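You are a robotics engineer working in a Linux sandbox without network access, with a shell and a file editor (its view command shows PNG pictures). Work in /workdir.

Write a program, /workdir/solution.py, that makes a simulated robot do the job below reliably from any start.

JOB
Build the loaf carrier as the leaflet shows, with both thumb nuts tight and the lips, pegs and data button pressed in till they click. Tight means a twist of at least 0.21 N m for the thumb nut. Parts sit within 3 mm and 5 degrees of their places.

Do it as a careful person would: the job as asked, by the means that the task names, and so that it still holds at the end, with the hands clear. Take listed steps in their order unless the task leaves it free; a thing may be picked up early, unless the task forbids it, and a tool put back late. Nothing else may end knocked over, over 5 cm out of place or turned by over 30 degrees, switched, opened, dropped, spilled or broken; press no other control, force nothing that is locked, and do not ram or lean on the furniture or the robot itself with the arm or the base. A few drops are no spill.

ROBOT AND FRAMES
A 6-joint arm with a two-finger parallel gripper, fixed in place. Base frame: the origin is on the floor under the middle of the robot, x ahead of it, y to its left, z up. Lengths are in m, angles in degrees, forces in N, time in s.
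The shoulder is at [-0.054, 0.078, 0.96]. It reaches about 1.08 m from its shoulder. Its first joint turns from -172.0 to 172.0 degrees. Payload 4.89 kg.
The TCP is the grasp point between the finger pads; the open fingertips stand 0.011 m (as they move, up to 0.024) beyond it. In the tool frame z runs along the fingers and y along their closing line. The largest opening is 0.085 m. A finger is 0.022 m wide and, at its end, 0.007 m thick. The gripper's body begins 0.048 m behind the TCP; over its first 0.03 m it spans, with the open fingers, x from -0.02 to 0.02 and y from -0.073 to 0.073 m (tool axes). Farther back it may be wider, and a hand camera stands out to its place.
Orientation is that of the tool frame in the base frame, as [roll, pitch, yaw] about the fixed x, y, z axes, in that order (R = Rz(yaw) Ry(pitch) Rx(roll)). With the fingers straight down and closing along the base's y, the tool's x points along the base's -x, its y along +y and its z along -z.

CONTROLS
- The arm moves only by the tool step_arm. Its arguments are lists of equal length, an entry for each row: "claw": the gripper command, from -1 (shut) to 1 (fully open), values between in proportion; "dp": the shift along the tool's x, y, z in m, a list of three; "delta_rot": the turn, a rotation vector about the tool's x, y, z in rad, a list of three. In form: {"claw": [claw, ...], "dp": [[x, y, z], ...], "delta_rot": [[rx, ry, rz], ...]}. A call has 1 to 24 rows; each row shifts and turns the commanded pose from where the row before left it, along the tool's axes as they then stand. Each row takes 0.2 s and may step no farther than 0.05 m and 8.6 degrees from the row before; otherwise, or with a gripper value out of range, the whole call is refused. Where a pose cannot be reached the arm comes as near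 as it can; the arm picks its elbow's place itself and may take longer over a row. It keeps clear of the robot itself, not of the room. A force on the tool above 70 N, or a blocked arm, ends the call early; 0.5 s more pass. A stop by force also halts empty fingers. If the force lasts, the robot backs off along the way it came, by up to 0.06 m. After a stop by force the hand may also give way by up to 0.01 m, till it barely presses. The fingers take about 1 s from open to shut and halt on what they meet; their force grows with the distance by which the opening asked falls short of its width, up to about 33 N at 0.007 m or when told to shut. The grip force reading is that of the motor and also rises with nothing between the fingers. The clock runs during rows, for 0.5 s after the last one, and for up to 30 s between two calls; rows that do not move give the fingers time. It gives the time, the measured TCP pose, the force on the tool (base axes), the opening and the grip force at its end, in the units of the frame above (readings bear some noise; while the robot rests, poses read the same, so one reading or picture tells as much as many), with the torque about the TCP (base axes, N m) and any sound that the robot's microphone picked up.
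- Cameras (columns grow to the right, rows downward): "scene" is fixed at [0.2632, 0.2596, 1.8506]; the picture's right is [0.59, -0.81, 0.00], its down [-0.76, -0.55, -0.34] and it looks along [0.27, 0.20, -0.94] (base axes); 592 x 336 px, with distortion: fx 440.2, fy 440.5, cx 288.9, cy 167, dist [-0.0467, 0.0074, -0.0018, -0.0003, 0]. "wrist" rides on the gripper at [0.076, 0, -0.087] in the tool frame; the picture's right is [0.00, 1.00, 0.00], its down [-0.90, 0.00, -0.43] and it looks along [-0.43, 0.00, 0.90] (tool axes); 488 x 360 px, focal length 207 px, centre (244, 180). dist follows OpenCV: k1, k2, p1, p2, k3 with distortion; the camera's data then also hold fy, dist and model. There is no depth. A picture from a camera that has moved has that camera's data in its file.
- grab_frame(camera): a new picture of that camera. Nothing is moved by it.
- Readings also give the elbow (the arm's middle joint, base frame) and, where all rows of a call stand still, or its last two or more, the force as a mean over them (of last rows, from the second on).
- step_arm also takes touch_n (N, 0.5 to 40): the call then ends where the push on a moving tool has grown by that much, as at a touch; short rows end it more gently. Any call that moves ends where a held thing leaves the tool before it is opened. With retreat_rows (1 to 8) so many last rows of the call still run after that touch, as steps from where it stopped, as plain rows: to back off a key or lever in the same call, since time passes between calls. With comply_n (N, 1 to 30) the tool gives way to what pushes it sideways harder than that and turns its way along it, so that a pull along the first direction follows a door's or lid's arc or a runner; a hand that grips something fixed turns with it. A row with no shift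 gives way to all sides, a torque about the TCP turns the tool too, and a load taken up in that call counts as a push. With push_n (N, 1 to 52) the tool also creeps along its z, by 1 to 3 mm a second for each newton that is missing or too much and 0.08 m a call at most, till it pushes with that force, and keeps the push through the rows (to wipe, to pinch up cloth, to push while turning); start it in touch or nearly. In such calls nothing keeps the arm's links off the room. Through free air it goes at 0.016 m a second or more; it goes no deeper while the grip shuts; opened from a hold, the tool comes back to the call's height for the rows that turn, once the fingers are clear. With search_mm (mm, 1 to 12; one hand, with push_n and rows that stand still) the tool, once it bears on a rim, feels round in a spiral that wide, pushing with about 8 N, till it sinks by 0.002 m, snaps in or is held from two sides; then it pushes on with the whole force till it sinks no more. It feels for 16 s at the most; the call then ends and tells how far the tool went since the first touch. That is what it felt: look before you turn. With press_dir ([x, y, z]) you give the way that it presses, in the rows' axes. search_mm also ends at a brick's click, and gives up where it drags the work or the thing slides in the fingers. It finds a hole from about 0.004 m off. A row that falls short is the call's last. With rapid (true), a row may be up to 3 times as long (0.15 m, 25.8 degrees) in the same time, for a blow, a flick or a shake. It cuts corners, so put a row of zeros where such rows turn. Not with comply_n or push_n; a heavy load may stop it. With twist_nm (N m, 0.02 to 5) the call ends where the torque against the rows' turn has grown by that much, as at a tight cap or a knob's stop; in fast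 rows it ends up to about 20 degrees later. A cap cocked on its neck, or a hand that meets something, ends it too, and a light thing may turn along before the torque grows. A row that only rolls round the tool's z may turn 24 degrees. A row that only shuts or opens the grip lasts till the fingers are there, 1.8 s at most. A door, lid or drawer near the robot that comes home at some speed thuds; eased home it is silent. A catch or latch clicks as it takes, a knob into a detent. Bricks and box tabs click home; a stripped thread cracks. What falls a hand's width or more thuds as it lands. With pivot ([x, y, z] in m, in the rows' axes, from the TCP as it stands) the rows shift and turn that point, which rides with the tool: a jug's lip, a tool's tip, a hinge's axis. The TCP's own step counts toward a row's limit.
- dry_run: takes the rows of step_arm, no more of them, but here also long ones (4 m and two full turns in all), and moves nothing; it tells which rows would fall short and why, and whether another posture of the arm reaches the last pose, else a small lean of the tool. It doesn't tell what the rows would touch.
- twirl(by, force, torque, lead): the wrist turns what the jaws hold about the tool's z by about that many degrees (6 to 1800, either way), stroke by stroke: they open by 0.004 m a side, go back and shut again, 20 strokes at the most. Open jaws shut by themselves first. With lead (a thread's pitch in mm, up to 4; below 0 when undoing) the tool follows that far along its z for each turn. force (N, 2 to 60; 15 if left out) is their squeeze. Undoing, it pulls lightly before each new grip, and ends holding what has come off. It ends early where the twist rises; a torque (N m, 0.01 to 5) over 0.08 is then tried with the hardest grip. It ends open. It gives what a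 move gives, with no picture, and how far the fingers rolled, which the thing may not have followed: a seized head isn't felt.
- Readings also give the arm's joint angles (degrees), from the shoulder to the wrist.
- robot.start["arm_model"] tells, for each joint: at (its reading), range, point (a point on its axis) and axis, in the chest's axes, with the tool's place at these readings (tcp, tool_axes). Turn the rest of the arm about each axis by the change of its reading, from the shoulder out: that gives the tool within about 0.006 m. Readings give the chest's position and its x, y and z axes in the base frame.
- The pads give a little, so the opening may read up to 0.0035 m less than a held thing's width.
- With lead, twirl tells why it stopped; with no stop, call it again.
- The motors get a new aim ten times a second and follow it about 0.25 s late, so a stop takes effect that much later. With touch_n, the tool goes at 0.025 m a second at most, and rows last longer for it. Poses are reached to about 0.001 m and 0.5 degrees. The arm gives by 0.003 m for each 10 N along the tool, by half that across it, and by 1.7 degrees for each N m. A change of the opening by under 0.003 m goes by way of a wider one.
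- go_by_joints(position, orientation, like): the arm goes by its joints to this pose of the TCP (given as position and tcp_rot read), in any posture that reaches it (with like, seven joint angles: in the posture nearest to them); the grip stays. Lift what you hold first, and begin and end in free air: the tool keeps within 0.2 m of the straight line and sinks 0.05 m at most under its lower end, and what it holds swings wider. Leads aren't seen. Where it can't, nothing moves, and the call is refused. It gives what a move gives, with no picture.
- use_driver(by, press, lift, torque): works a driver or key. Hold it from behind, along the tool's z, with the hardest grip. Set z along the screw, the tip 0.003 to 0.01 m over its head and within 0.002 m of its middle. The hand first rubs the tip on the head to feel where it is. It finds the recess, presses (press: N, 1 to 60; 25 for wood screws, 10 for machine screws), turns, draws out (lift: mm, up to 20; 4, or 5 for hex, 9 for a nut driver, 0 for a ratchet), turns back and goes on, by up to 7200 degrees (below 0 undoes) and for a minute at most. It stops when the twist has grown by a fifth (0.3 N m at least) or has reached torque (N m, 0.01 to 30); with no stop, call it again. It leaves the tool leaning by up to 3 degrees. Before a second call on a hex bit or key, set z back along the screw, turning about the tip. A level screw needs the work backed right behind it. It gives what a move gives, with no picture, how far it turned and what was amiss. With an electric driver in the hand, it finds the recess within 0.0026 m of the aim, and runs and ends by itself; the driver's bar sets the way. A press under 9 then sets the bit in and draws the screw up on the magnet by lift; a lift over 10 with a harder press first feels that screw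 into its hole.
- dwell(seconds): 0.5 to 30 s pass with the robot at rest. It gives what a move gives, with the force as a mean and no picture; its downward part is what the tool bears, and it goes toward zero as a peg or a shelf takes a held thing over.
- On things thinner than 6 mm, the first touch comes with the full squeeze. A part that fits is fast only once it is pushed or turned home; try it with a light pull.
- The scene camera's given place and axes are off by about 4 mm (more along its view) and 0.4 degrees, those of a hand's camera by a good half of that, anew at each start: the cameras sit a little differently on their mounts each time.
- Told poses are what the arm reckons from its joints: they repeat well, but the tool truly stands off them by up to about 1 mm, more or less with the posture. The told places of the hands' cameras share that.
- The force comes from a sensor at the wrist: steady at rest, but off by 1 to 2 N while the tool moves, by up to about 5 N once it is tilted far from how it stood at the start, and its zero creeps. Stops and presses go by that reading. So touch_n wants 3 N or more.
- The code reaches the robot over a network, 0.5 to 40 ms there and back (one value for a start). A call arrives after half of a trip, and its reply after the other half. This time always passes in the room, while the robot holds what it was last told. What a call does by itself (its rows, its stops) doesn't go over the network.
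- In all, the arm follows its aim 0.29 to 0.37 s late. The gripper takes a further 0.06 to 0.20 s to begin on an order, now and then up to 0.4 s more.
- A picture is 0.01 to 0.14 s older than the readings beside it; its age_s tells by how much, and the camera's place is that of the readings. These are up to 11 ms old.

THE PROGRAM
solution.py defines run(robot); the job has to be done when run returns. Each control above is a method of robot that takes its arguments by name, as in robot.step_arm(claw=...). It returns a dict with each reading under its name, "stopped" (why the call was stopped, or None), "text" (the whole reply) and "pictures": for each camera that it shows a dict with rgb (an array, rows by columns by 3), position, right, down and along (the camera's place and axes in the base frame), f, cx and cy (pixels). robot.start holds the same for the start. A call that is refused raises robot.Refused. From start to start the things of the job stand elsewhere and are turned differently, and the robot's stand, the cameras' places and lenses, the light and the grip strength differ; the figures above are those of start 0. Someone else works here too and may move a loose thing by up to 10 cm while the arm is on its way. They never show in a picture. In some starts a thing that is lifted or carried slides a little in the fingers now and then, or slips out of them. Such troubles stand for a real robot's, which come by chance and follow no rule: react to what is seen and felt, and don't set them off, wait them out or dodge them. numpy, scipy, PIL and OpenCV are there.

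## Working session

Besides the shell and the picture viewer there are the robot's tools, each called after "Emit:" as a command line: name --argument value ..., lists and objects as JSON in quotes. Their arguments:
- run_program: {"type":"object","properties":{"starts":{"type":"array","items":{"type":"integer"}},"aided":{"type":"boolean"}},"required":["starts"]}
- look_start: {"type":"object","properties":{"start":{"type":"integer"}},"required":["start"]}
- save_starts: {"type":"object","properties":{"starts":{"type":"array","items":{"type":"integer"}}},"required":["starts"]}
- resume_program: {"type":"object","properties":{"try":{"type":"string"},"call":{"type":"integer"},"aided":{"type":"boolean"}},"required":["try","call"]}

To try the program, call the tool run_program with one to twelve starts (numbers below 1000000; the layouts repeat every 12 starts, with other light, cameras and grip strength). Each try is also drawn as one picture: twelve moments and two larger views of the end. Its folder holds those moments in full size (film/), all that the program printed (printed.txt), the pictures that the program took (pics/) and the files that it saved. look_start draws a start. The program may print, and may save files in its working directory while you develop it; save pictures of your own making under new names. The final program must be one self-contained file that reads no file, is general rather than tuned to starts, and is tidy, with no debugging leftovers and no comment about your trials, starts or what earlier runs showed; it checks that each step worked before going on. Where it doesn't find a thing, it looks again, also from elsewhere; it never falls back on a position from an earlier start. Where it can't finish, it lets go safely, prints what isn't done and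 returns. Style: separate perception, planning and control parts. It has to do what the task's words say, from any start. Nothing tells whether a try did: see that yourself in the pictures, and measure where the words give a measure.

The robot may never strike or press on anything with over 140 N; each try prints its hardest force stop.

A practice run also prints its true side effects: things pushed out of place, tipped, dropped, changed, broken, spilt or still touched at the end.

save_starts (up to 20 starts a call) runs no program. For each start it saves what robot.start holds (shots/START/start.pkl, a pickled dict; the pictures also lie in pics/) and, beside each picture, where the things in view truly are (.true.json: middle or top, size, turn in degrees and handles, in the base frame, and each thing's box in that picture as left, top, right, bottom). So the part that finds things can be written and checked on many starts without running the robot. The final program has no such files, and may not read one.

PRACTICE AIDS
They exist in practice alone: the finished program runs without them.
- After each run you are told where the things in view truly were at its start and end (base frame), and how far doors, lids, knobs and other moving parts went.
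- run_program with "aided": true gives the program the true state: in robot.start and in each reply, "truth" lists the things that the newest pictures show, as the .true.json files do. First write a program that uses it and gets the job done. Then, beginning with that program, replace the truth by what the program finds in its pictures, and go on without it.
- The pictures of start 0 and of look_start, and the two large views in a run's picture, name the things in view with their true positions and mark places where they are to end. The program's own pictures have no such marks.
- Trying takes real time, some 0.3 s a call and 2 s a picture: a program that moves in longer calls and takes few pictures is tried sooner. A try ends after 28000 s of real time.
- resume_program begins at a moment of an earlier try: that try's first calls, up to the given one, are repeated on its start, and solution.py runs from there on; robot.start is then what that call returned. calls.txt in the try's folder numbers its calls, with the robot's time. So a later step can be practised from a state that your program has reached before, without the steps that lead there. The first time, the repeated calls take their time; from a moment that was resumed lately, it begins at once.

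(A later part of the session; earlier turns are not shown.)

```bash
cd /workdir && cat src/30_fit.py src/45_scene.py
```

```text
# ======================================================================
# Perception, part 1: pictures and the fitting of shapes to them
# ======================================================================

class Thing:
    """A thing in the room. While it is held, `grip` is its pose in the tool frame."""

    def __init__(self, kind, T, shape=None):
        self.kind, self.T, self.shape = kind, T, shape or SHAPES[kind]
        self.grip = None
        self.place = None           # its pose on the floor, once it is mounted
        self.fast = False           # clicked in or screwed tight, if it needs to be
        self.match = 0.0            # how well the pictures agreed with it the last time
        self.doubt = 0.4            # a poorer match than this calls for a closer look
        self.failed = set()         # the holds that have not worked on it where it lies

    @property
    def p(self):
        return self.T[:3, 3]

    @property
    def middle(self):
        return apply(self.T, self.shape.middle)

    def pose_in(self, view):
        return self.T if self.grip is None else view.tool @ self.grip

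    def solids(self, view=None):
        return self.shape.solids.moved(self.T if view is None else self.pose_in(view))


class Mount:
    """How the hand's camera truly sits, relative to its told pose."""

    def __init__(self):
        self.error = np.eye(4)


class View:
    """One picture of the hand's camera with the tool's pose and opening."""

    def __init__(self, picture, tool, opening, mount):
        axes = np.stack([picture[k] for k in ('right', 'down', 'along')], 1)
        self.told = pose(picture['position'], Rotation.from_matrix(axes).as_matrix())
        self.tool, self.opening, self.mount = tool, round(float(opening), 4), mount
        self.f, self.centre = picture['f'], np.array([picture['cx'], picture['cy']]) - PIXEL_ORIGIN
        self.rgb = np.ascontiguousarray(picture['rgb'][:, :, :3])
        self.size = np.array(self.rgb.shape[1::-1])
        self._slopes = self._hand = self.colours = None

    @property
    def camera(self):
        return self.told @ self.mount.error

    @property
    def eye(self):
        return self.camera[:3, 3]

    def project(self, points):
        """Pixel coordinates and depth."""
        q = apply(inverse(self.camera), points)
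        depth = np.maximum(q[..., 2], 1e-3)
        return self.centre + self.f * q[..., :2] / depth[..., None], q[..., 2]

    def rays(self, pixels):
        xy = (np.asarray(pixels, float) - self.centre) / self.f
        return np.concatenate([xy, np.ones_like(xy[..., :1])], -1) @ self.camera[:3, :3].T

    def on_level(self, pixels, z):
        d = self.rays(pixels)
        return self.eye + d * ((z - self.eye[2]) / np.minimum(d[..., 2], -1e-3))[..., None]

    def inside(self, pixels, depth, border=4):
        return (depth > 0.02) & ((pixels > border) & (pixels < self.size - 1 - border)).all(axis=-1)

    def hand(self):
        """The hand's solids in the base frame."""
        return Solids.join([finger_solids(self.opening), PALM]).moved(self.tool)

    def hand_mask(self):
        """The pixels that the hand covers, with a rim."""
        if self._hand is None:
            self._hand = self.cover(self.hand().grown(0.002))
        return self._hand

    def cover(self, solids):
        """The pixels that some solids cover."""
        mask = np.zeros(self.rgb.shape[:2], np.uint8)
        a = np.arange(12) * np.pi / 6
        ring = np.stack([np.cos(a), np.sin(a)], 1)
        drum = np.array([(x, y, z) for x, y in ring for z in (-1, 1)])
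        cube = np.array(list(itertools.product((-1, 1), repeat=3)))
        to_camera = inverse(self.camera)
        for T, half, is_round in zip(solids.frames, solids.halves, solids.rounds):
            q = apply(to_camera @ T, half * (drum if is_round else cube))
            front, behind = q[q[:, 2] > 0.01], q[q[:, 2] <= 0.01, None]
            if len(front):
                cut = front + (behind - front) * (front[:, 2:] - 0.01) / (front - behind)[..., 2:]
                q = np.vstack([front, cut.reshape(-1, 3)])
                pixels = self.centre + self.f * q[:, :2] / q[:, 2:]
                cv2.fillConvexPoly(mask, cv2.convexHull(np.round(pixels * 4).astype(np.int32)), 1,
                                   shift=2)
        return mask > 0

    def slopes(self, pixels, normals):
        """The colour's slope across and along edges with the given normals."""
        if self._slopes is None:
            image = self.rgb.astype(np.float32)
            self._slopes = [ndimage.gaussian_filter(image, (0.8, 0.8, 0), order=order)
                            for order in ((0, 1, 0), (1, 0, 0))]
        gx, gy = (sample(g, pixels, cv2.INTER_CUBIC) for g in self._slopes)
        nx, ny = normals[..., :1], normals[..., 1:]
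        return gx * nx + gy * ny, gy * nx - gx * ny


PIXEL_ORIGIN = 0.5


def sample(image, pixels, method=cv2.INTER_LINEAR):
    shape = pixels.shape[:-1]
    flat = pixels.reshape(-1, 2).astype(np.float32)
    count = len(flat)
    flat = np.concatenate([flat, np.zeros((-count % 256 or (0 if count else 256), 2), np.float32)])
    out = cv2.remap(image, flat.reshape(-1, 256, 2), None, method)
    return out.reshape((-1,) + image.shape[2:])[:count].reshape(shape + image.shape[2:])


class Edges:
    """The edge points of one thing that one view should show."""

    def __init__(self, thing, view, others):
        self.thing, self.view = thing, view
        T, eye = thing.pose_in(view), view.eye
        local, tangents, inward = thing.shape.outline(apply(inverse(T), eye))
        points = apply(T, local)
        pixels, depth = view.project(points)
        keep = np.flatnonzero(view.inside(pixels, depth))
        if len(keep):
            nearer = points[keep] + 0.0012 * unit(eye - points[keep])
            blockers = [thing.solids(view).grown(-0.0002)]
            blockers += [o.solids(view).grown(0.0003) for o in others if o is not thing]
            blockers.append(view.hand().grown(0.0012))
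            keep = keep[~Solids.join(blockers).hide(eye, nearer)]
        points, pixels = points[keep], pixels[keep]
        along = view.project(points + 1e-4 * tangents[keep] @ T[:3, :3].T)[0] - pixels
        self.normals = unit(along)[:, ::-1] * (1, -1)
        into = view.project(points + 1e-4 * inward[keep] @ T[:3, :3].T)[0] - pixels
        self.dark_side = np.sign((into * self.normals).sum(axis=1)) * inward[keep].any(axis=1)
        self.local = local[keep]
        self.weight = self._distinctness(pixels)

    def _distinctness(self, pixels):
        """Edges with a parallel one close beside them blur together and count little."""
        weight = np.ones(len(pixels))
        if len(pixels) > 1:
            i, j = cKDTree(pixels).query_pairs(5.0, output_type='ndarray').T
            across = np.abs(((pixels[i] - pixels[j]) * self.normals[i]).sum(axis=1))
            parallel = np.abs((self.normals[i] * self.normals[j]).sum(axis=1)) > 0.97
            close = parallel & (across > 0.5) & (across < 2.8)
            close &= (self.dark_side[i] == 0) | (self.dark_side[j] == 0)
            weight[i[close]] = weight[j[close]] = 0.15
        return weight

    def __len__(self):
        return len(self.local)

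    def strength(self, pixels):
        """Edge strength at pixels (..., point, 2), zero where the edge runs another way."""
        across, along = self.view.slopes(pixels, self.normals)
        size = np.sqrt((across ** 2).mean(axis=-1))
        wrong = self.dark_side * across.mean(axis=-1) > 0
        return np.where(wrong | (np.sqrt((along ** 2).mean(axis=-1)) > 0.9 * size), 0, size)

    def scores(self, poses):
        """For each pose of the thing, how many of the points lie on edges of the picture."""
        points = self.local @ poses[:, :3, :3].transpose(0, 2, 1) + poses[:, None, :3, 3]
        s = self.strength(self.view.project(points)[0])
        return (np.maximum(s - 0.8, 0) / (s + 2.5)) @ self.weight

    def match(self, radius):
        """Looks along each normal for the picture's edge."""
        pixels = self.view.project(apply(self.thing.pose_in(self.view), self.local))[0]
        steps = np.arange(-radius - 0.5, radius + 0.51, 0.5)
        s = self.strength(pixels + steps[:, None, None] * self.normals)
        peak = (s[1:-1] >= s[:-2]) & (s[1:-1] > s[2:]) & (s[1:-1] > 1.5)
        merit = peak * np.sqrt(s[1:-1]) * np.exp(-(steps[1:-1, None] / radius) ** 2)
        k, n = merit.argmax(axis=0) + 1, np.arange(len(self))
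        a, b, c = s[k - 1, n], s[k, n], s[k + 1, n]
        offset = steps[k] + 0.25 * np.clip((a - c) / np.minimum(a - 2 * b + c, -1e-6), -1, 1)
        self.target = pixels + offset[:, None] * self.normals
        self.found = merit.max(axis=0) > 0
        self.trust = self.found * self.weight * np.minimum(b / 8, 1) ** 2
        self.offset = offset

    def equations(self):
        """Residuals (pixels) and their slopes by the thing's pose and by the camera's."""
        view, T = self.view, self.thing.pose_in(self.view)
        points = apply(T, self.local)
        q = apply(inverse(view.camera), points)
        xy = q[:, :2] / q[:, 2:]
        residual = ((view.centre + view.f * xy - self.target) * self.normals).sum(axis=1)
        d = np.column_stack([self.normals, -(self.normals * xy).sum(axis=1)]) * view.f / q[:, 2:]
        d_local = d @ view.camera[:3, :3].T @ T[:3, :3]
        return (residual, np.hstack([d_local, np.cross(self.local, d_local)]),
                -np.hstack([d, np.cross(q, d)]))


def nudged(T, step):
    return T @ pose(step[:3], Rotation.from_rotvec(step[3:]).as_matrix())


def difference(T0, T):
    D = inverse(T0) @ T
    return np.r_[D[:3, 3], Rotation.from_matrix(D[:3, :3]).as_rotvec()]


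def freedom(shift, angle, axes=None, pivot=(0, 0, 0)):
    """Prior information on a pose: how far (m, degrees) it may move along and about
    some axes through a pivot, both given in the thing's own frame."""
    sigma = np.r_[np.broadcast_to(shift, 3), np.radians(np.broadcast_to(angle, 3))]
    A = np.eye(3) if axes is None else np.asarray(axes).T
    to_axes = np.block([[A, -A @ np.cross(np.eye(3), pivot)], [np.zeros((3, 3)), A]])
    scaled = to_axes / np.maximum(sigma, 1e-6)[:, None]
    return scaled.T @ scaled


def on_bench(thing, shift=0.02, spin=20.0, rise=0.0, tilt=0.0):
    """Prior for a thing that can slide and spin on a level surface."""
    return freedom((shift, shift, rise), (tilt, tilt, spin), axes=thing.T[:3, :3].T,
                   pivot=apply(inverse(thing.T), thing.middle))


EDGE_NOISE = 0.8        # pixels; generous, as neighbouring points err alike


def fit(priors, views, others=(), radii=(5, 3, 2, 1.5), mount=None):
    """Moves the things in `priors` till their edges lie on those in the views.
    With `mount` the camera's seat is fitted too."""
    things = list(priors)
    slot = {t: slice(6 * i, 6 * i + 6) for i, t in enumerate(things)}
    n = 6 * len(things) + 6
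    seat = slice(n - 6, n)
    state = lambda t: t.T if t.grip is None else t.grip
    first = {t: state(t) for t in things}
    everything = list(dict.fromkeys([*others, *things]))
    for round_, radius in enumerate(radii):
        if round_ % 2 == 0:
            edges = [Edges(t, v, everything) for v in views for t in things]
            edges = [e for e in edges if len(e)]
        for e in edges:
            e.match(radius)
        for _ in range(3):
            H, g = np.zeros((n, n)), np.zeros(n)
            for t in things:
                H[slot[t], slot[t]] = priors[t]
                g[slot[t]] = priors[t] @ difference(first[t], state(t))
            H[seat, seat] = freedom(0.003, 0.4) if mount else np.eye(6)
            if mount:
                g[seat] = H[seat, seat] @ difference(np.eye(4), mount.error)
            for e in edges:
                residual, by_thing, by_camera = e.equations()
                w = e.trust / (1 + (residual / (0.3 * radius)) ** 2) / EDGE_NOISE ** 2
                J = np.hstack([by_thing, by_camera * bool(mount)])
                index = np.r_[slot[e.thing], seat]
                H[np.ix_(index, index)] += J.T @ (w[:, None] * J)
                g[index] += J.T @ (w * residual)
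            step = -np.linalg.solve(H, g)
            for t in things:
                if t.grip is None:
                    t.T = nudged(t.T, step[slot[t]])
                else:
                    t.grip = nudged(t.grip, step[slot[t]])
            if mount:
                mount.error = nudged(mount.error, step[seat])


def grid(*spans):
    """All combinations of offsets, from (reach, step) for each of the six coordinates."""
    ticks = [np.arange(-round(reach / step), round(reach / step) + 1) * step if reach else [0.0]
             for reach, step in spans]
    return np.array(list(itertools.product(*ticks)))


def motions(offsets, pivot):
    """Rigid motions about a pivot, from rows of shifts (m) and rotation vectors (degrees)."""
    M = np.tile(np.eye(4), (len(offsets), 1, 1))
    M[:, :3, :3] = Rotation.from_rotvec(np.radians(offsets[:, 3:])).as_matrix()
    M[:, :3, 3] = pivot + offsets[:, :3] - M[:, :3, :3] @ pivot
    return M


def sweep(thing, views, others, moves, penalty=0.0):
    """Tries all the moves on a thing (in the tool frame if it is held) and keeps the best."""
    total, count = np.zeros(len(moves)), 0.0
    for view in views:
        edges = Edges(thing, view, others)
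        if len(edges):
            poses = moves @ thing.T if thing.grip is None else view.tool @ moves @ thing.grip
            total += np.concatenate([edges.scores(part) for part in
                                     np.array_split(poses, len(poses) * len(edges) // 200000 + 1)])
            count += edges.weight.sum()
    best = np.argmax(total - penalty)
    if thing.grip is None:
        thing.T = moves[best] @ thing.T
    else:
        thing.grip = moves[best] @ thing.grip
    return total[best] / max(count, 1.0)


# ======================================================================
# Perception, part 3: keeping track of the scene
# ======================================================================

class Scene:
    """What is believed to stand where."""

    def __init__(self, things=(), bench=None):
        self.things, self.bench = list(things), bench

    def loose(self, *kinds):
        return [t for t in self.things if t.kind in kinds and t.place is None]

    def mounted(self, *kinds):
        return [t for t in self.things if t.place is not None and t.kind in (kinds or PLACES)]

    def one(self, kind):
        return next(iter(self.loose(kind)), None)

    @property
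    def floor(self):
        return self.one('floor')

    def missing(self, kind):
        return len(PLACES[kind]) - len(self.loose(kind)) - len(self.mounted(kind))

    def free_places(self, kind):
        taken = [t.place for t in self.mounted(kind)]
        return [pose(p) for p in PLACES[kind] if not any(np.allclose(pose(p), T) for T in taken)]

    def free_slots(self, kind):
        """The rack that has slots for a kind of part, and those of them that are empty."""
        for name, slots in SLOTS.items():
            rack, poses = self.one(name), [pose(p) for k, p in slots if k == kind]
            if rack and poses:
                standing = [t.p for t in self.loose(kind) if t.grip is None]
                return rack, [T for T in poses if all(np.linalg.norm((rack.T @ T)[:3, 3] - p) > 0.01
                                                      for p in standing)]
        return None, []

    def mount(self, thing, place, fast=False):
        thing.place, thing.T = pose(place[:3, 3]), self.floor.T @ pose(place[:3, 3])
        thing.fast = fast or thing.kind not in SNAPS + ('nut',)

    def set_floor(self, T):
        self.floor.T = T
        for thing in self.mounted():
            thing.T = T @ thing.place

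    def assembly(self):
        """The floor with all that is fast on it as one thing, and the other things."""
        shape, fast = Shape().add(SHAPES['floor'], np.eye(4)), [t for t in self.mounted() if t.fast]
        for thing in fast:
            shape.add(thing.shape, thing.place)
        return (Thing('floor', self.floor.T, shape),
                [t for t in self.things if t is not self.floor and t not in fast])


FIXTURES = ('floor', 'rail', 'rod rack', 'plate rack', 'leaflet')
WORKSPACE = ((0.1, -1.1), (1.3, 1.2))
FLOOR_MATCH = 0.3
SEATED = 0.002
PINCH = np.array([0, 0, 0.015])     # where the pads bear, in the tool frame


def unlikeliness(offsets, *sigmas):
    """A sweep's penalty for offsets that are large beside the expected ones."""
    return 0.3 * ((offsets / sigmas) ** 2).sum(axis=1)


class Eyes:
    """Takes pictures with the hand's camera and keeps the scene up to date with them."""

    def __init__(self, robot, arm, scene):
        self.robot, self.arm, self.scene, self.mount = robot, arm, scene, Mount()
        first = View(robot.start['pictures']['wrist'], arm.tool, arm.opening, self.mount)
        self.seat = inverse(arm.tool) @ first.told
        self.palette = None

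    def look(self):
        picture = self.robot.grab_frame(camera='wrist')['pictures']['wrist']
        view = View(picture, None, self.arm.opening, self.mount)
        view.tool = view.told @ inverse(self.seat)
        for thing in self.scene.things:
            thing.T = thing.pose_in(view)
        return view

    # ---- finding --------------------------------------------------------

    def find_fixtures(self, views):
        """Finds the bench and the large things on it. Returns the kinds that are still missing."""
        scene, self.palette = self.scene, Palette(views)
        finder = Finder(self.palette, views, scene.things)
        scene.bench = finder.overview(*WORKSPACE, 0.004).bench()
        for kind in FIXTURES:
            T = None if scene.one(kind) else finder.fixture(
                kind, stocked(kind), finder.overview(*WORKSPACE, 0.004), scene.bench)
            if T is not None:
                scene.things += [Thing(kind, T)] + [Thing('rest', T)] * (kind == 'rail')
                scene.things += [Thing(part, T @ pose(p)) for part, p in STOCK.get(kind, ())]
        return [kind for kind in FIXTURES if not scene.one(kind)]

    def calibrate(self, views):
        """Fits the camera's seat together with the large things, then the others one by one."""
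        large = self.scene.loose('floor', 'rod rack', 'plate rack', 'end plate')
        fit({t: on_bench(t, rise=0.00005, tilt=0.01) for t in large}, views, self.scene.things,
            (5, 3, 2, 2, 1.5, 1.5), self.mount)
        for thing in self.scene.things:
            if thing not in large:
                self.track(thing, nearest_views(views, thing.middle, 6), 0.006)

    def find_missing(self, views, least=POOR_MATCH):
        """Adds as many of the missing parts as the views show, and returns them."""
        scene, known = self.scene, len(self.scene.things)
        finder = Finder(self.palette, views, scene.things)
        low, high = scene.bench.min(axis=0)[0] - 0.03, scene.bench.max(axis=0)[0] + 0.03
        for kind in PLACES:
            self._find_standing(kind, views)
            if scene.missing(kind):
                overview = finder.overview(low, high, 0.003)
                found = finder.parts(kind, scene.missing(kind), overview, scene.bench)
                scene.things += [t for t in found if t.match > least]
        return scene.things[known:]

    def _find_standing(self, kind, views):
        """Adds missing parts that stand in a rack or in a free place of the carrier."""
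        scene = self.scene
        rack, slots = scene.free_slots(kind)
        places = [(rack, T) for T in slots]
        if all(not scene.free_places(k) for k in itertools.takewhile(lambda k: k != kind, PLACES)):
            places += [(scene.floor, T) for T in scene.free_places(kind)]
        for base, T in places:
            thing = Thing(kind, base.T @ T)
            near = nearest_views(views, thing.middle, 4)
            height = self.height(thing, near) if scene.missing(kind) and near else None
            if height is not None and thing.match > GOOD_MATCH:
                scene.things.append(thing)
                if base is scene.floor:
                    scene.mount(thing, T)
                    thing.fast &= height < SEATED

    def reconsider(self, thing, views):
        """Checks a part against some views. It is found anew if it has moved a little,
        and struck off if it is not there."""
        scene, near = self.scene, nearest_views(views, thing.middle, 4)
        if not near:
            return
        if thing.place is not None:
            height = self.height(thing, near)
            if height is None:
                scene.things.remove(thing)
            elif height > SEATED:
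                thing.fast = False
        elif self.track(thing, near) < FINE_MATCH + 0.05:
            scene.things.remove(thing)
            found = Finder(self.palette, views, scene.things).identify(thing.kind, thing.middle[:2])
            if found and found.match > thing.match + 0.03:
                thing.T, thing.match, thing.failed = found.T, found.match, set()
            if thing.match > POOR_MATCH:
                scene.things.append(thing)

    def find_floor(self, views):
        """Finds the floor anew after it has been moved far. Tells whether it was found."""
        whole, others = self.scene.assembly()
        finder = Finder(self.palette, views, others)
        T = finder.fixture('floor', whole.shape, finder.overview(*WORKSPACE, 0.004), self.scene.bench)
        if T is not None:
            self.scene.set_floor(T)
        return T is not None

    # ---- tracking -------------------------------------------------------

    def track(self, thing, views, reach=0.004):
        """Corrects the pose of a thing that should be about where it is believed to be."""
        if not views:
            return 0.0
        size = np.linalg.norm(np.ptp(apply(thing.T, thing.shape.skin)[:, :2], axis=0))
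        spin = 0 if thing.kind in ROUND and tilt(thing.T) < 8 else min(np.degrees(reach / size), 6)
        offsets = slid(reach, reach / 5, spin=spin)
        sweep(thing, views, self.scene.things, motions(offsets, thing.middle),
              unlikeliness(offsets, reach, reach, 1, 1, 1, spin + 0.01))
        fit({thing: on_bench(thing, 0.002, spin / 2, 0.0001, 0.02)}, views, self.scene.things,
            (1.5, 1.2))
        thing.match = self.palette.likeness(thing, views, self.scene.things)
        return thing.match

    def track_floor(self, views, reach=0.003, spin=0.15):
        """Corrects the floor's pose; returns the share of its edges that were found."""
        whole, others = self.scene.assembly()
        offsets = slid(reach, min(reach / 4, 0.0015), spin=spin * (spin > 0.3))
        sweep(whole, views, others, motions(offsets, whole.p),
              unlikeliness(offsets, reach / 3, reach / 3, 1, 1, 1, spin))
        fit({whole: on_bench(whole, reach / 2, spin, 0.00003, 0.003)}, views, others,
            (2.5, 1.5, 1.2) if reach > 0.005 else (1.5, 1.2))
        match = sweep(whole, views, others, STAY)
        if match > FLOOR_MATCH:
            self.scene.set_floor(whole.T)
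        return match

    def height(self, thing, views):
        """How far a part stands above its pose, up to its entry; None if it is not there."""
        probe, others = Thing(thing.kind, thing.T), [t for t in self.scene.things if t is not thing]
        offsets = grid((0.0008, 0.0008), (0.0008, 0.0008), (0.018, 0.0006), *[(0, 1)] * 3)
        offsets = offsets[(offsets[:, 2] > -0.002) & (offsets[:, 2] < ENTRY[thing.kind] + 0.001)]
        sweep(probe, views, others, motions(offsets, probe.p),
              unlikeliness(offsets, 0.0004, 0.0004, 0.01, 1, 1, 1))
        thing.match = self.palette.likeness(probe, views, others)
        return probe.p[2] - thing.p[2] if thing.match > POOR_MATCH else None

    def in_hand(self, thing, views):
        """Fits a held part's pose in the fingers to the newest view, and to the earlier
        ones too unless it has slid since. Tells whether it has."""
        before, latest = thing.grip, views[-1:]
        offsets = grid((0.0025, 0.0005), (0, 1), (0, 1), (0, 1),
                       (0 if thing.kind in STUBBY else 2.8, 0.4), (0, 1))
        near = sweep(thing, latest, (), motions(offsets, PINCH),
                     unlikeliness(offsets, 0.002, 1, 0.0005, 1, 1.5, 1))
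        far = Thing(thing.kind, thing.T)
        far.grip = before
        offsets = grid((0.01, 0.001), (0, 1), (0.012, 0.001), (0, 1), (16, 1), (0, 1))
        slid_ = sweep(far, latest, (), motions(offsets, PINCH),
                      unlikeliness(offsets, 0.004, 1, 0.004, 1, 6, 1)) > near + 0.1
        if slid_:
            thing.grip, views = far.grip, latest
        prior = freedom((0.001, 0.0003, 0.001 if slid_ else 0.0002), (0.3, 1, 0.3),
                        axes=thing.grip[:3, :3].T, pivot=apply(inverse(thing.grip), PINCH))
        fit({thing: prior}, views, (), (1.5, 1.2))
        thing.match = sweep(thing, latest, (), STAY)
        return slid_
```

```bash
cd /workdir && cat src/70_arm.py src/75_hand.py
```

```text
# ======================================================================
# Control, part 1: the arm
# ======================================================================

class Trouble(Exception):
    """A step has not gone as planned; `where` is a point that is worth another look."""

    def __init__(self, what, where=None):
        super().__init__(what)
        self.where = where


class Arm:
    """Turns poses into rows, and keeps track of the pose that the arm has been told."""

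    def __init__(self, robot):
        self.robot = robot
        self.heard = ''
        self.held = None            # the width of what the fingers should be holding
        self._read(robot.start)
        self.aim = self.tool
        self.order_opening(self.opening)

    def order_opening(self, opening):
        """Sets the opening that goes with the next rows."""
        self.claw = float(np.clip(2 * opening / FULL_OPENING - 1, -1, 1))

    def _read(self, reply):
        R = Rotation.from_euler('xyz', reply['tcp_rot'], degrees=True).as_matrix()
        self.tool = pose(reply['position'], R)
        self.force, self.torque = np.array(reply['force']), np.array(reply['torque'])
        self.opening = reply['width']
        self.heard += f" {reply.get('heard', '')}"
        return reply.get('stopped') or ('out of reach' if 'out of reach' in reply['text'] else None)

    def _rows(self, poses):
        steps = np.array([difference(a, b) for a, b in zip([self.aim] + poses, poses)])
        return {'claw': [self.claw] * len(poses), 'dp': steps[:, :3].tolist(),
                'delta_rot': steps[:, 3:].tolist()}

    def _thinned(self, path, stride):
        """As few poses of a dense path as the rows allow, with a gentle start and end."""
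        rows, last = [], self.aim
        for i, T in enumerate(path):
            to_go = gap(T, path[-1])[0]
            limit = min(stride, 0.012 * (len(rows) + 1), 0.012 + 0.5 * to_go)
            ahead = gap(last, path[i + 1]) if i + 1 < len(path) else (np.inf, np.inf)
            if ahead[0] > limit or ahead[1] > 8.4:
                rows.append(T)
                last = T
        return rows

    def run(self, poses, **options):
        """Runs one row per pose. Returns why the arm stopped early, or None."""
        for i in range(0, len(poses), 24):
            chunk = poses[i:i + 24]
            stop = self._read(self.robot.step_arm(**self._rows(chunk), **options))
            if stop and "on the row's line" in stop:
                way = chunk[-1][:3, 3] - self.aim[:3, 3]
                share = (self.tool[:3, 3] - self.aim[:3, 3]) @ way / max(way @ way, 1e-8)
                self.aim = blend(self.aim, chunk[-1], share)
            else:
                self.aim = self.tool if stop or 'push_n' in options else chunk[-1]
            if self.held and self.opening < self.held - 0.003:
                raise Trouble('a part has slipped in the fingers', self.tool[:3, 3])
            if stop:
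                return stop
        return None

    def follow(self, path):
        rows = self._thinned(path, 0.045)
        return self.run(rows + rows[-1:] * 2)

    def straight(self, goal, step=0.01, rest=0, **options):
        distance, angle = gap(self.aim, goal)
        count = int(max(distance / step, angle / 8)) + 1
        rows = [blend(self.aim, goal, s) for s in np.linspace(0, 1, count + 1)[1:]]
        return self.run(rows + rows[-1:] * rest, **options)

    def level_with(self, z):
        return shifted(self.aim, (z - self.aim[2, 3]) * Z)

    def resync(self):
        """At rest in free air the tool stands where it has been told to."""
        distance, angle = gap(self.aim, self.tool)
        if distance > 0.002 or angle > 1.0:
            self.aim = self.tool

    def settle(self, goal):
        """Goes to a pose close by and corrects the aim once, as the joints stick a little."""
        self.straight(goal, rest=1)
        distance, angle = gap(self.tool, goal)
        if distance > 0.0005 or angle > 0.25:
            self.straight(nudged(self.aim, 0.8 * difference(self.tool, goal)), rest=1)

    def set_opening(self, opening):
        self.held = None
        self.order_opening(opening)
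        self.run([self.aim])

    def twirl(self, degrees, torque):
        """Turns a nut. Tells whether the twist has risen to the torque."""
        stop = self._read(self.robot.twirl(by=degrees, lead=PITCH * np.sign(degrees), torque=torque))
        self.aim = self.tool
        self.order_opening(self.opening)
        return bool(stop) and 'rose to the torque' in stop


# ======================================================================
# Control, part 2: fitting a held part by feel
# ======================================================================

INSIDE = 0.004          # a part that has come this near to its seat has found its hole
GIVE = 3000.0           # N/m along the tool; twice that across it
PROBES = {'peg': (7, 20), 'button': (7, 20), 'rail': (8, 14, 20)}
ON_THREAD = 0.0105      # a nut that stands lower than this is past the end of its rod
RAIL_BLOCKED = 0.33     # N m about the TCP when one end of the rail bears on a tie rod


def pecks(pitch, count):
    """Offsets on a honeycomb, nearest first; the first coordinate is the less certain one."""
    points = [(i + j / 2, 0.866 * j) for i in range(-5, 6) for j in range(-3, 4)]
    return pitch * np.array(sorted(points, key=lambda p: np.hypot(p[0] / 1.5, p[1]))[:count])


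class Fitter:
    """Brings a held part down to its seat; `seat` is the tool's pose once it is there."""

    def __init__(self, arm, thing, seat, entry):
        self.arm, self.thing, self.seat, self.entry = arm, thing, seat, entry
        self.goal = seat @ thing.grip
        self.free = arm.force

    @property
    def height(self):
        return self.arm.tool[2, 3] - self.seat[2, 3]

    def lower(self, height, force, step=0.002):
        """Goes down to a height over the seat, or till it pushes with a force."""
        return self.arm.straight(self.arm.level_with(self.seat[2, 3] + height), step, touch_n=force)

    def push(self, height, forces):
        """Pushes down with rising forces, giving way sideways. Tells whether it got to a height."""
        for force in forces:
            self.lower(height - 0.003 - force / GIVE, force)
            if self.height < height + INSIDE:
                return True
            self.give_way()
        return False

    def give_way(self):
        sideways = (self.arm.force - self.free) * (1, 1, 0)
        if np.linalg.norm(sideways) > 3:
            self.arm.straight(shifted(self.arm.aim, sideways / (2 * GIVE)))

    def around(self, pitch, count):
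        """Poses round the present one, on a level."""
        closing = unit(self.arm.aim[:3, 1] * (1, 1, 0))
        return [shifted(self.arm.aim, a * np.cross(closing, Z) + b * closing)
                for a, b in pecks(pitch, count)]

    def feel(self, starts, attempt):
        """Makes an attempt from one pose after the other, till one of them works."""
        arm = self.arm
        for i, start in enumerate(starts):
            if i:
                arm.straight(arm.level_with(start[2, 3]), 0.006)
                arm.straight(start)
            if attempt():
                return
        raise Trouble(f'the {self.thing.kind} does not go in', self.goal[:3, 3])

    def line_up(self, tool):
        self.arm.settle(tool)
        self.free = self.arm.force

    def set_down(self):
        """Stands the part on a flat surface."""
        self.arm.straight(shifted(self.seat, 0.01 * Z))
        self.lower(-0.012, 4)
        if self.height > 0.008:
            raise Trouble('something is in the way', self.goal[:3, 3])

    def insert(self):
        kind = self.thing.kind
        if kind == 'rail':
            self.thread_rail()
        else:
            self.line_up(shifted(self.seat, (self.entry + 0.004) * Z))
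        forces = PROBES.get(kind, (7, 10))
        if kind == 'nut':
            self.feel(self.around(0.0012, 9), self.roll_on)
        elif self.entry == TIE_TOP:
            self.thread_plate(forces)
        else:
            self.feel(self.around(0.0016, 7 if kind == 'rail' else 13), lambda: self.push(0, forces))

    def click(self):
        """Presses ever harder till the part clicks. Tells whether it has."""
        for force in (15, 25, 33):
            if 'snap' not in self.arm.heard:
                self.lower(-0.003 - force / GIVE, force)
        return 'snap' in self.arm.heard

    def roll_on(self):
        """Rolls a nut, pushing lightly, till it sinks to where the thread takes it."""
        arm = self.arm
        self.lower(0.003, 4)
        axis = apply(arm.aim, self.thing.grip[:3, 3])
        arm.run([turned(arm.aim, Z, -8 * k, axis) for k in range(1, 12)], push_n=5)
        return self.height < ON_THREAD

    def thread_plate(self, forces):
        """Puts an end plate over its tie rod, slides it down and swings it on to the dowel."""
        arm = self.arm
        self.feel(self.around(0.0012, 13), lambda: self.push(self.entry - 0.011, forces))
        for force in (8, 11, 14, 18):
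            if not self.lower(DOWEL_HEIGHT + 0.004, force, 0.005):
                break
            self.give_way()
        else:
            raise Trouble('the end plate jams on its tie rod', self.goal[:3, 3])
        rod = apply(self.goal, (FENCE_X, 0, 0))
        self.feel([turned(arm.aim, Z, swing, rod) for swing in (0, 0.8, -0.8, 1.6, -1.6, 2.6, -2.6)],
                  lambda: self.push(0, forces))

    def thread_rail(self):
        """Puts the rail over the tie rods, one end after the other. An end that bears on
        its rod shows as a torque, long before the force is large enough to be felt."""
        arm, across, along = self.arm, self.goal[:3, 0], self.goal[:3, 1]
        end = apply(self.goal, (0, END_Y, 0))

        def slanted(tool, drop):
            return turned(tool, across, np.degrees(drop / (2 * END_Y)), end + self.entry * Z)

        def sinks(pose_at):
            free, start = arm.torque @ across, arm.aim
            for depth in (0.003, 0.005, 0.007, 0.009):
                arm.run([pose_at(start, depth)])
                if abs(arm.torque @ across - free) > RAIL_BLOCKED:
                    return False
            return True

        self.line_up(slanted(shifted(self.seat, (self.entry + 0.003) * Z), -0.009))
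        self.feel([shifted(arm.aim, a * across + b * along) for a, b in pecks(0.0009, 23)],
                  lambda: sinks(lambda tool, depth: shifted(tool, -depth * Z)))
        self.feel([shifted(turned(arm.aim, Z, np.degrees(a / (2 * END_Y)), end), 0.4 * b * along)
                   for a, b in pecks(0.0009, 23)], lambda: sinks(slanted))


# ======================================================================
# Control, part 3: taking, carrying and fastening parts
# ======================================================================

TIGHT = 0.3             # N m
NUT_OPENING = 0.048


class Hand:
    """Moves about the scene and works on it, checking each step."""

    def __init__(self, arm, eyes, planner, scene):
        self.arm, self.eyes, self.planner, self.scene = arm, eyes, planner, scene
        self.load = self.site = None
        self.views, self.tries = [], 0

    def space(self, opening=None):
        return self.planner.space(self.arm.opening if opening is None else opening, self.load)

    def go(self, goal, opening=None):
        """Goes to a pose round all that is known, opening or shutting empty fingers meanwhile."""
        arm, space = self.arm, self.space(opening)
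        if opening is not None and space.clearance(arm.aim, 0.005) < 0.004:
            self.rise()
        path = space.route(arm.aim, goal)
        if path is None:
            self.rise()
            path = space.route(arm.aim, goal)
        if path is None:
            raise Trouble('there is no free way')
        if opening is not None:
            arm.order_opening(opening)
        if arm.follow(path):
            raise Trouble('the arm was stopped on its way', arm.tool[:3, 3])
        arm.resync()

    def rise(self, by=0.05):
        goal = self.space().raised(self.arm.aim, self.arm.aim[2, 3] + by)
        if goal is not None:
            self.arm.straight(goal, 0.012)

    def back_off(self):
        self.arm.aim = self.arm.tool
        self.arm.straight(backed(self.arm.aim), 0.012, rest=2)

    def close_on(self, tool, width, name, slack=0.003):
        """Comes in along the fingers and shuts them on something of a given width."""
        arm, opening = self.arm, self.arm.opening
        arm.straight(backed(tool, 0.034))
        arm.straight(tool, 0.005, touch_n=8)
        fault = 'out of reach or blocked' if gap(arm.tool, tool)[0] > 0.003 else None
        if not fault:
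            arm.set_opening(0.0)
            fault = None if -0.004 < arm.opening - width < slack else 'not between the fingers'
        if fault:
            arm.set_opening(opening)
            self.back_off()
            raise Trouble(f'the {name} is {fault}', tool[:3, 3])

    # ---- carrying -------------------------------------------------------

    def carry(self, move):
        self.take(move.thing, move.pick, move.hold)
        self.deliver(move.site)

    def take(self, thing, pick, hold):
        arm, eyes = self.arm, self.eyes
        thing.T = thing.T @ pick.spin
        relative = inverse(thing.T) @ pick.tool
        self.go(backed(pick.tool), pick.opening)
        if eyes.track(thing, [eyes.look()]) < thing.doubt:
            thing.doubt *= 0.7
            raise Trouble(f'the {thing.kind} does not look as expected', thing.middle)
        thing.failed.add(id(hold))
        skew = angle_between(relative[:3, 1], hold.tool[:3, 1])
        self.close_on(thing.T @ relative, hold.width, thing.kind, 0.003 + 0.0006 * skew)
        thing.grip = aligned(inverse(arm.tool) @ thing.T, hold)
        self.load, self.site, self.tries = thing, None, 0
        arm.held = min(hold.width, arm.opening)
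        arm.straight(shifted(arm.aim, PULL_OUT * Z), 0.006, rest=2)
        self.views = [eyes.look()]
        eyes.in_hand(thing, self.views)

    def deliver(self, site):
        """Puts the held part on one of a site's goals and lets it go."""
        arm, thing, self.site = self.arm, self.load, site
        drop = self.hover(site)
        goal = frame_of(site) @ drop.goal @ drop.spin
        fitter = Fitter(arm, thing, goal @ inverse(thing.grip), site.entry)
        mounting, arm.heard, clicked = site.base is self.scene.floor, '', False
        try:
            fitter.insert() if site.entry else fitter.set_down()
            if mounting and thing.kind in SNAPS:
                clicked = fitter.click()
                if not clicked and not self.tries and fitter.height < 0.001:
                    raise Trouble(f'the {thing.kind} does not click', goal[:3, 3])
        except Trouble:
            arm.held = None
            arm.straight(arm.level_with(fitter.seat[2, 3] + site.entry + HOVER), 0.008)
            raise
        self.let_go(goal)
        if mounting:
            self.scene.mount(thing, drop.goal, clicked)
        if mounting and thing.kind == 'nut':
            return self.tighten(thing)
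        self.back_off()
        if mounting:
            self.check_seat(thing)
        elif self.eyes.track(thing, [self.eyes.look()]) < GOOD_MATCH:
            raise Trouble(f'the {thing.kind} has not stayed as it was put', thing.middle)

    def hover(self, site):
        """Holds the part over its goal, and looks at both till they are as expected."""
        thing, eyes = self.load, self.eyes
        for _ in range(4):
            drop = self.planner.drop(thing, thing.grip, self.arm.opening, site)
            if drop is None:
                raise Trouble(f'the {thing.kind} cannot be put down as it is held')

            def over():
                seat = frame_of(site) @ drop.goal @ drop.spin @ inverse(thing.grip)
                return shifted(seat, (site.entry + HOVER) * Z)

            self.go(over())
            self.views.append(eyes.look())
            if eyes.in_hand(thing, self.views[-3:]):
                del self.views[:-1]
            if site.base is self.scene.floor:
                self.check_floor(self.views[-1])
            distance, angle = gap(over(), self.arm.tool)
            if distance < 0.006 and angle < 3:
                return drop
        raise Trouble(f'the {thing.kind} keeps moving in the fingers')

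    def let_go(self, at):
        self.arm.set_opening(self.arm.opening + 2 * RELEASE)
        self.arm.aim = self.arm.tool
        self.load.T, self.load.grip, self.load.failed = at, None, set()
        self.load = None

    def put_down(self, point):
        """Lowers the part as it is held over a point of the bench, and lets go at the touch."""
        arm, thing = self.arm, self.load
        R = turn(Z, heading(point - self.planner.chain.base[:2]) - heading(-arm.aim[:3, 0]))
        R = R @ arm.aim[:3, :3]
        low = thing.shape.extent(R @ thing.grip[:3, :3])[0][2] + (R @ thing.grip[:3, 3])[2]
        self.go(pose((*point, BENCH_Z + 0.06 - min(low, -0.03)), R))
        arm.straight(arm.level_with(BENCH_Z), 0.004, touch_n=4)
        self.let_go(arm.tool @ thing.grip)
        self.back_off()
        raise Trouble(f'the {thing.kind} has been put down unsteadily', thing.middle)

    def take_stock(self):
        """After a setback: finds out whether the part is still held, and strikes it off if not."""
        arm = self.arm
        if self.load:
            arm.held = None
            arm.run([arm.aim] * 3)
            if arm.opening > 0.004:
                arm.held = arm.opening
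            else:
                self.scene.things.remove(self.load)
                self.load = None
        arm.resync()

    # ---- checking and fastening -----------------------------------------

    def check_floor(self, view):
        if self.eyes.track_floor([view]) < FLOOR_MATCH:
            raise Trouble('the floor is not where it was', self.scene.floor.p)

    def height_of(self, thing):
        """How far a mounted part stands over its seat."""
        view = self.eyes.look()
        self.check_floor(view)
        height = self.eyes.height(thing, [view])
        if height is None:
            raise Trouble(f'the {thing.kind} is not seen in its place', thing.middle)
        return height

    def check_seat(self, thing):
        if self.height_of(thing) > SEATED and thing.kind not in SNAPS:
            thing.fast = False

    def fasten(self, thing):
        if thing.kind == 'nut':
            above = self.planner.over_nut(shifted(thing.T, 0.007 * Z))
            self.go(backed(above), NUT_OPENING)
            self.tighten(thing)
        else:
            self.press(thing)

    def press(self, thing):
        """Presses a part home with the shut fingertips. If it will not go, it counts as loose."""
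        arm = self.arm
        top = apply(thing.T, (0, 0, thing.shape.skin[:, 2].max()))
        tool = self.planner.reach_for(top + 0.008 * Z, 0.0, 0.0, (0, 15, 30), without=[thing])
        if tool is None:
            raise Trouble(f'the {thing.kind} cannot be pressed')
        self.go(shifted(tool, 0.03 * Z), 0.0)
        arm.heard, force = '', 38 if thing.kind in SNAPS else 12
        arm.straight(shifted(tool, -(0.011 + force / GIVE) * Z), 0.003, touch_n=force)
        arm.straight(shifted(tool, 0.04 * Z), rest=2)
        height = self.height_of(thing)
        thing.fast = 'snap' in arm.heard or height < (SEATED / 2 if thing.kind in SNAPS else SEATED)
        if not thing.fast:
            thing.place, thing.T = None, shifted(thing.T, height * Z)

    def tighten(self, nut):
        """Screws a nut down from its rod's end till the twist rises and it sits on the rail."""
        arm, tight = self.arm, False
        arm.set_opening(NUT_OPENING)
        try:
            for _ in range(8):
                height = self.height_of(nut)
                if tight and height < SEATED:
                    nut.fast = True
                    return
                tool = self.planner.over_nut(shifted(nut.T, height * Z), heading(-arm.aim[:3, 0]))
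                if gap(arm.tool, tool)[0] > 0.01 and arm.straight(backed(tool, 0.004), 0.005, touch_n=8):
                    break
                arm.settle(tool)
                if tight:
                    arm.twirl(-270, 2 * TIGHT)
                tight = arm.twirl(1800, TIGHT)
            raise Trouble('the nut does not get tight', nut.middle)
        finally:
            last_joint = np.degrees(self.planner.chain.joints(arm.aim)[0][0, 5])
            arm.straight(turned(backed(arm.aim), Z, 0.15 * last_joint), rest=1)

    def pull_floor(self, drag):
        """Takes the floor by a tie rod and slides it over the bench."""
        arm, floor = self.arm, self.scene.floor
        tool = self.planner.pull(self.scene, drag.rod, drag.shift)
        if tool is None:
            raise Trouble('the tie rod cannot be taken')
        relative = inverse(floor.T) @ tool
        self.go(backed(tool), ROD_OPENING)
        self.check_floor(self.eyes.look())
        self.close_on(floor.T @ relative, 0.008, 'tie rod')
        before = arm.tool[:3, 3]
        arm.straight(shifted(arm.aim, drag.shift), 0.004, touch_n=35)
        *_, after = dragged(floor.T, drag.rod, (arm.tool[:3, 3] - before) * (1, 1, 0))
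        self.scene.set_floor(after)
        arm.set_opening(ROD_OPENING)
        self.back_off()
```

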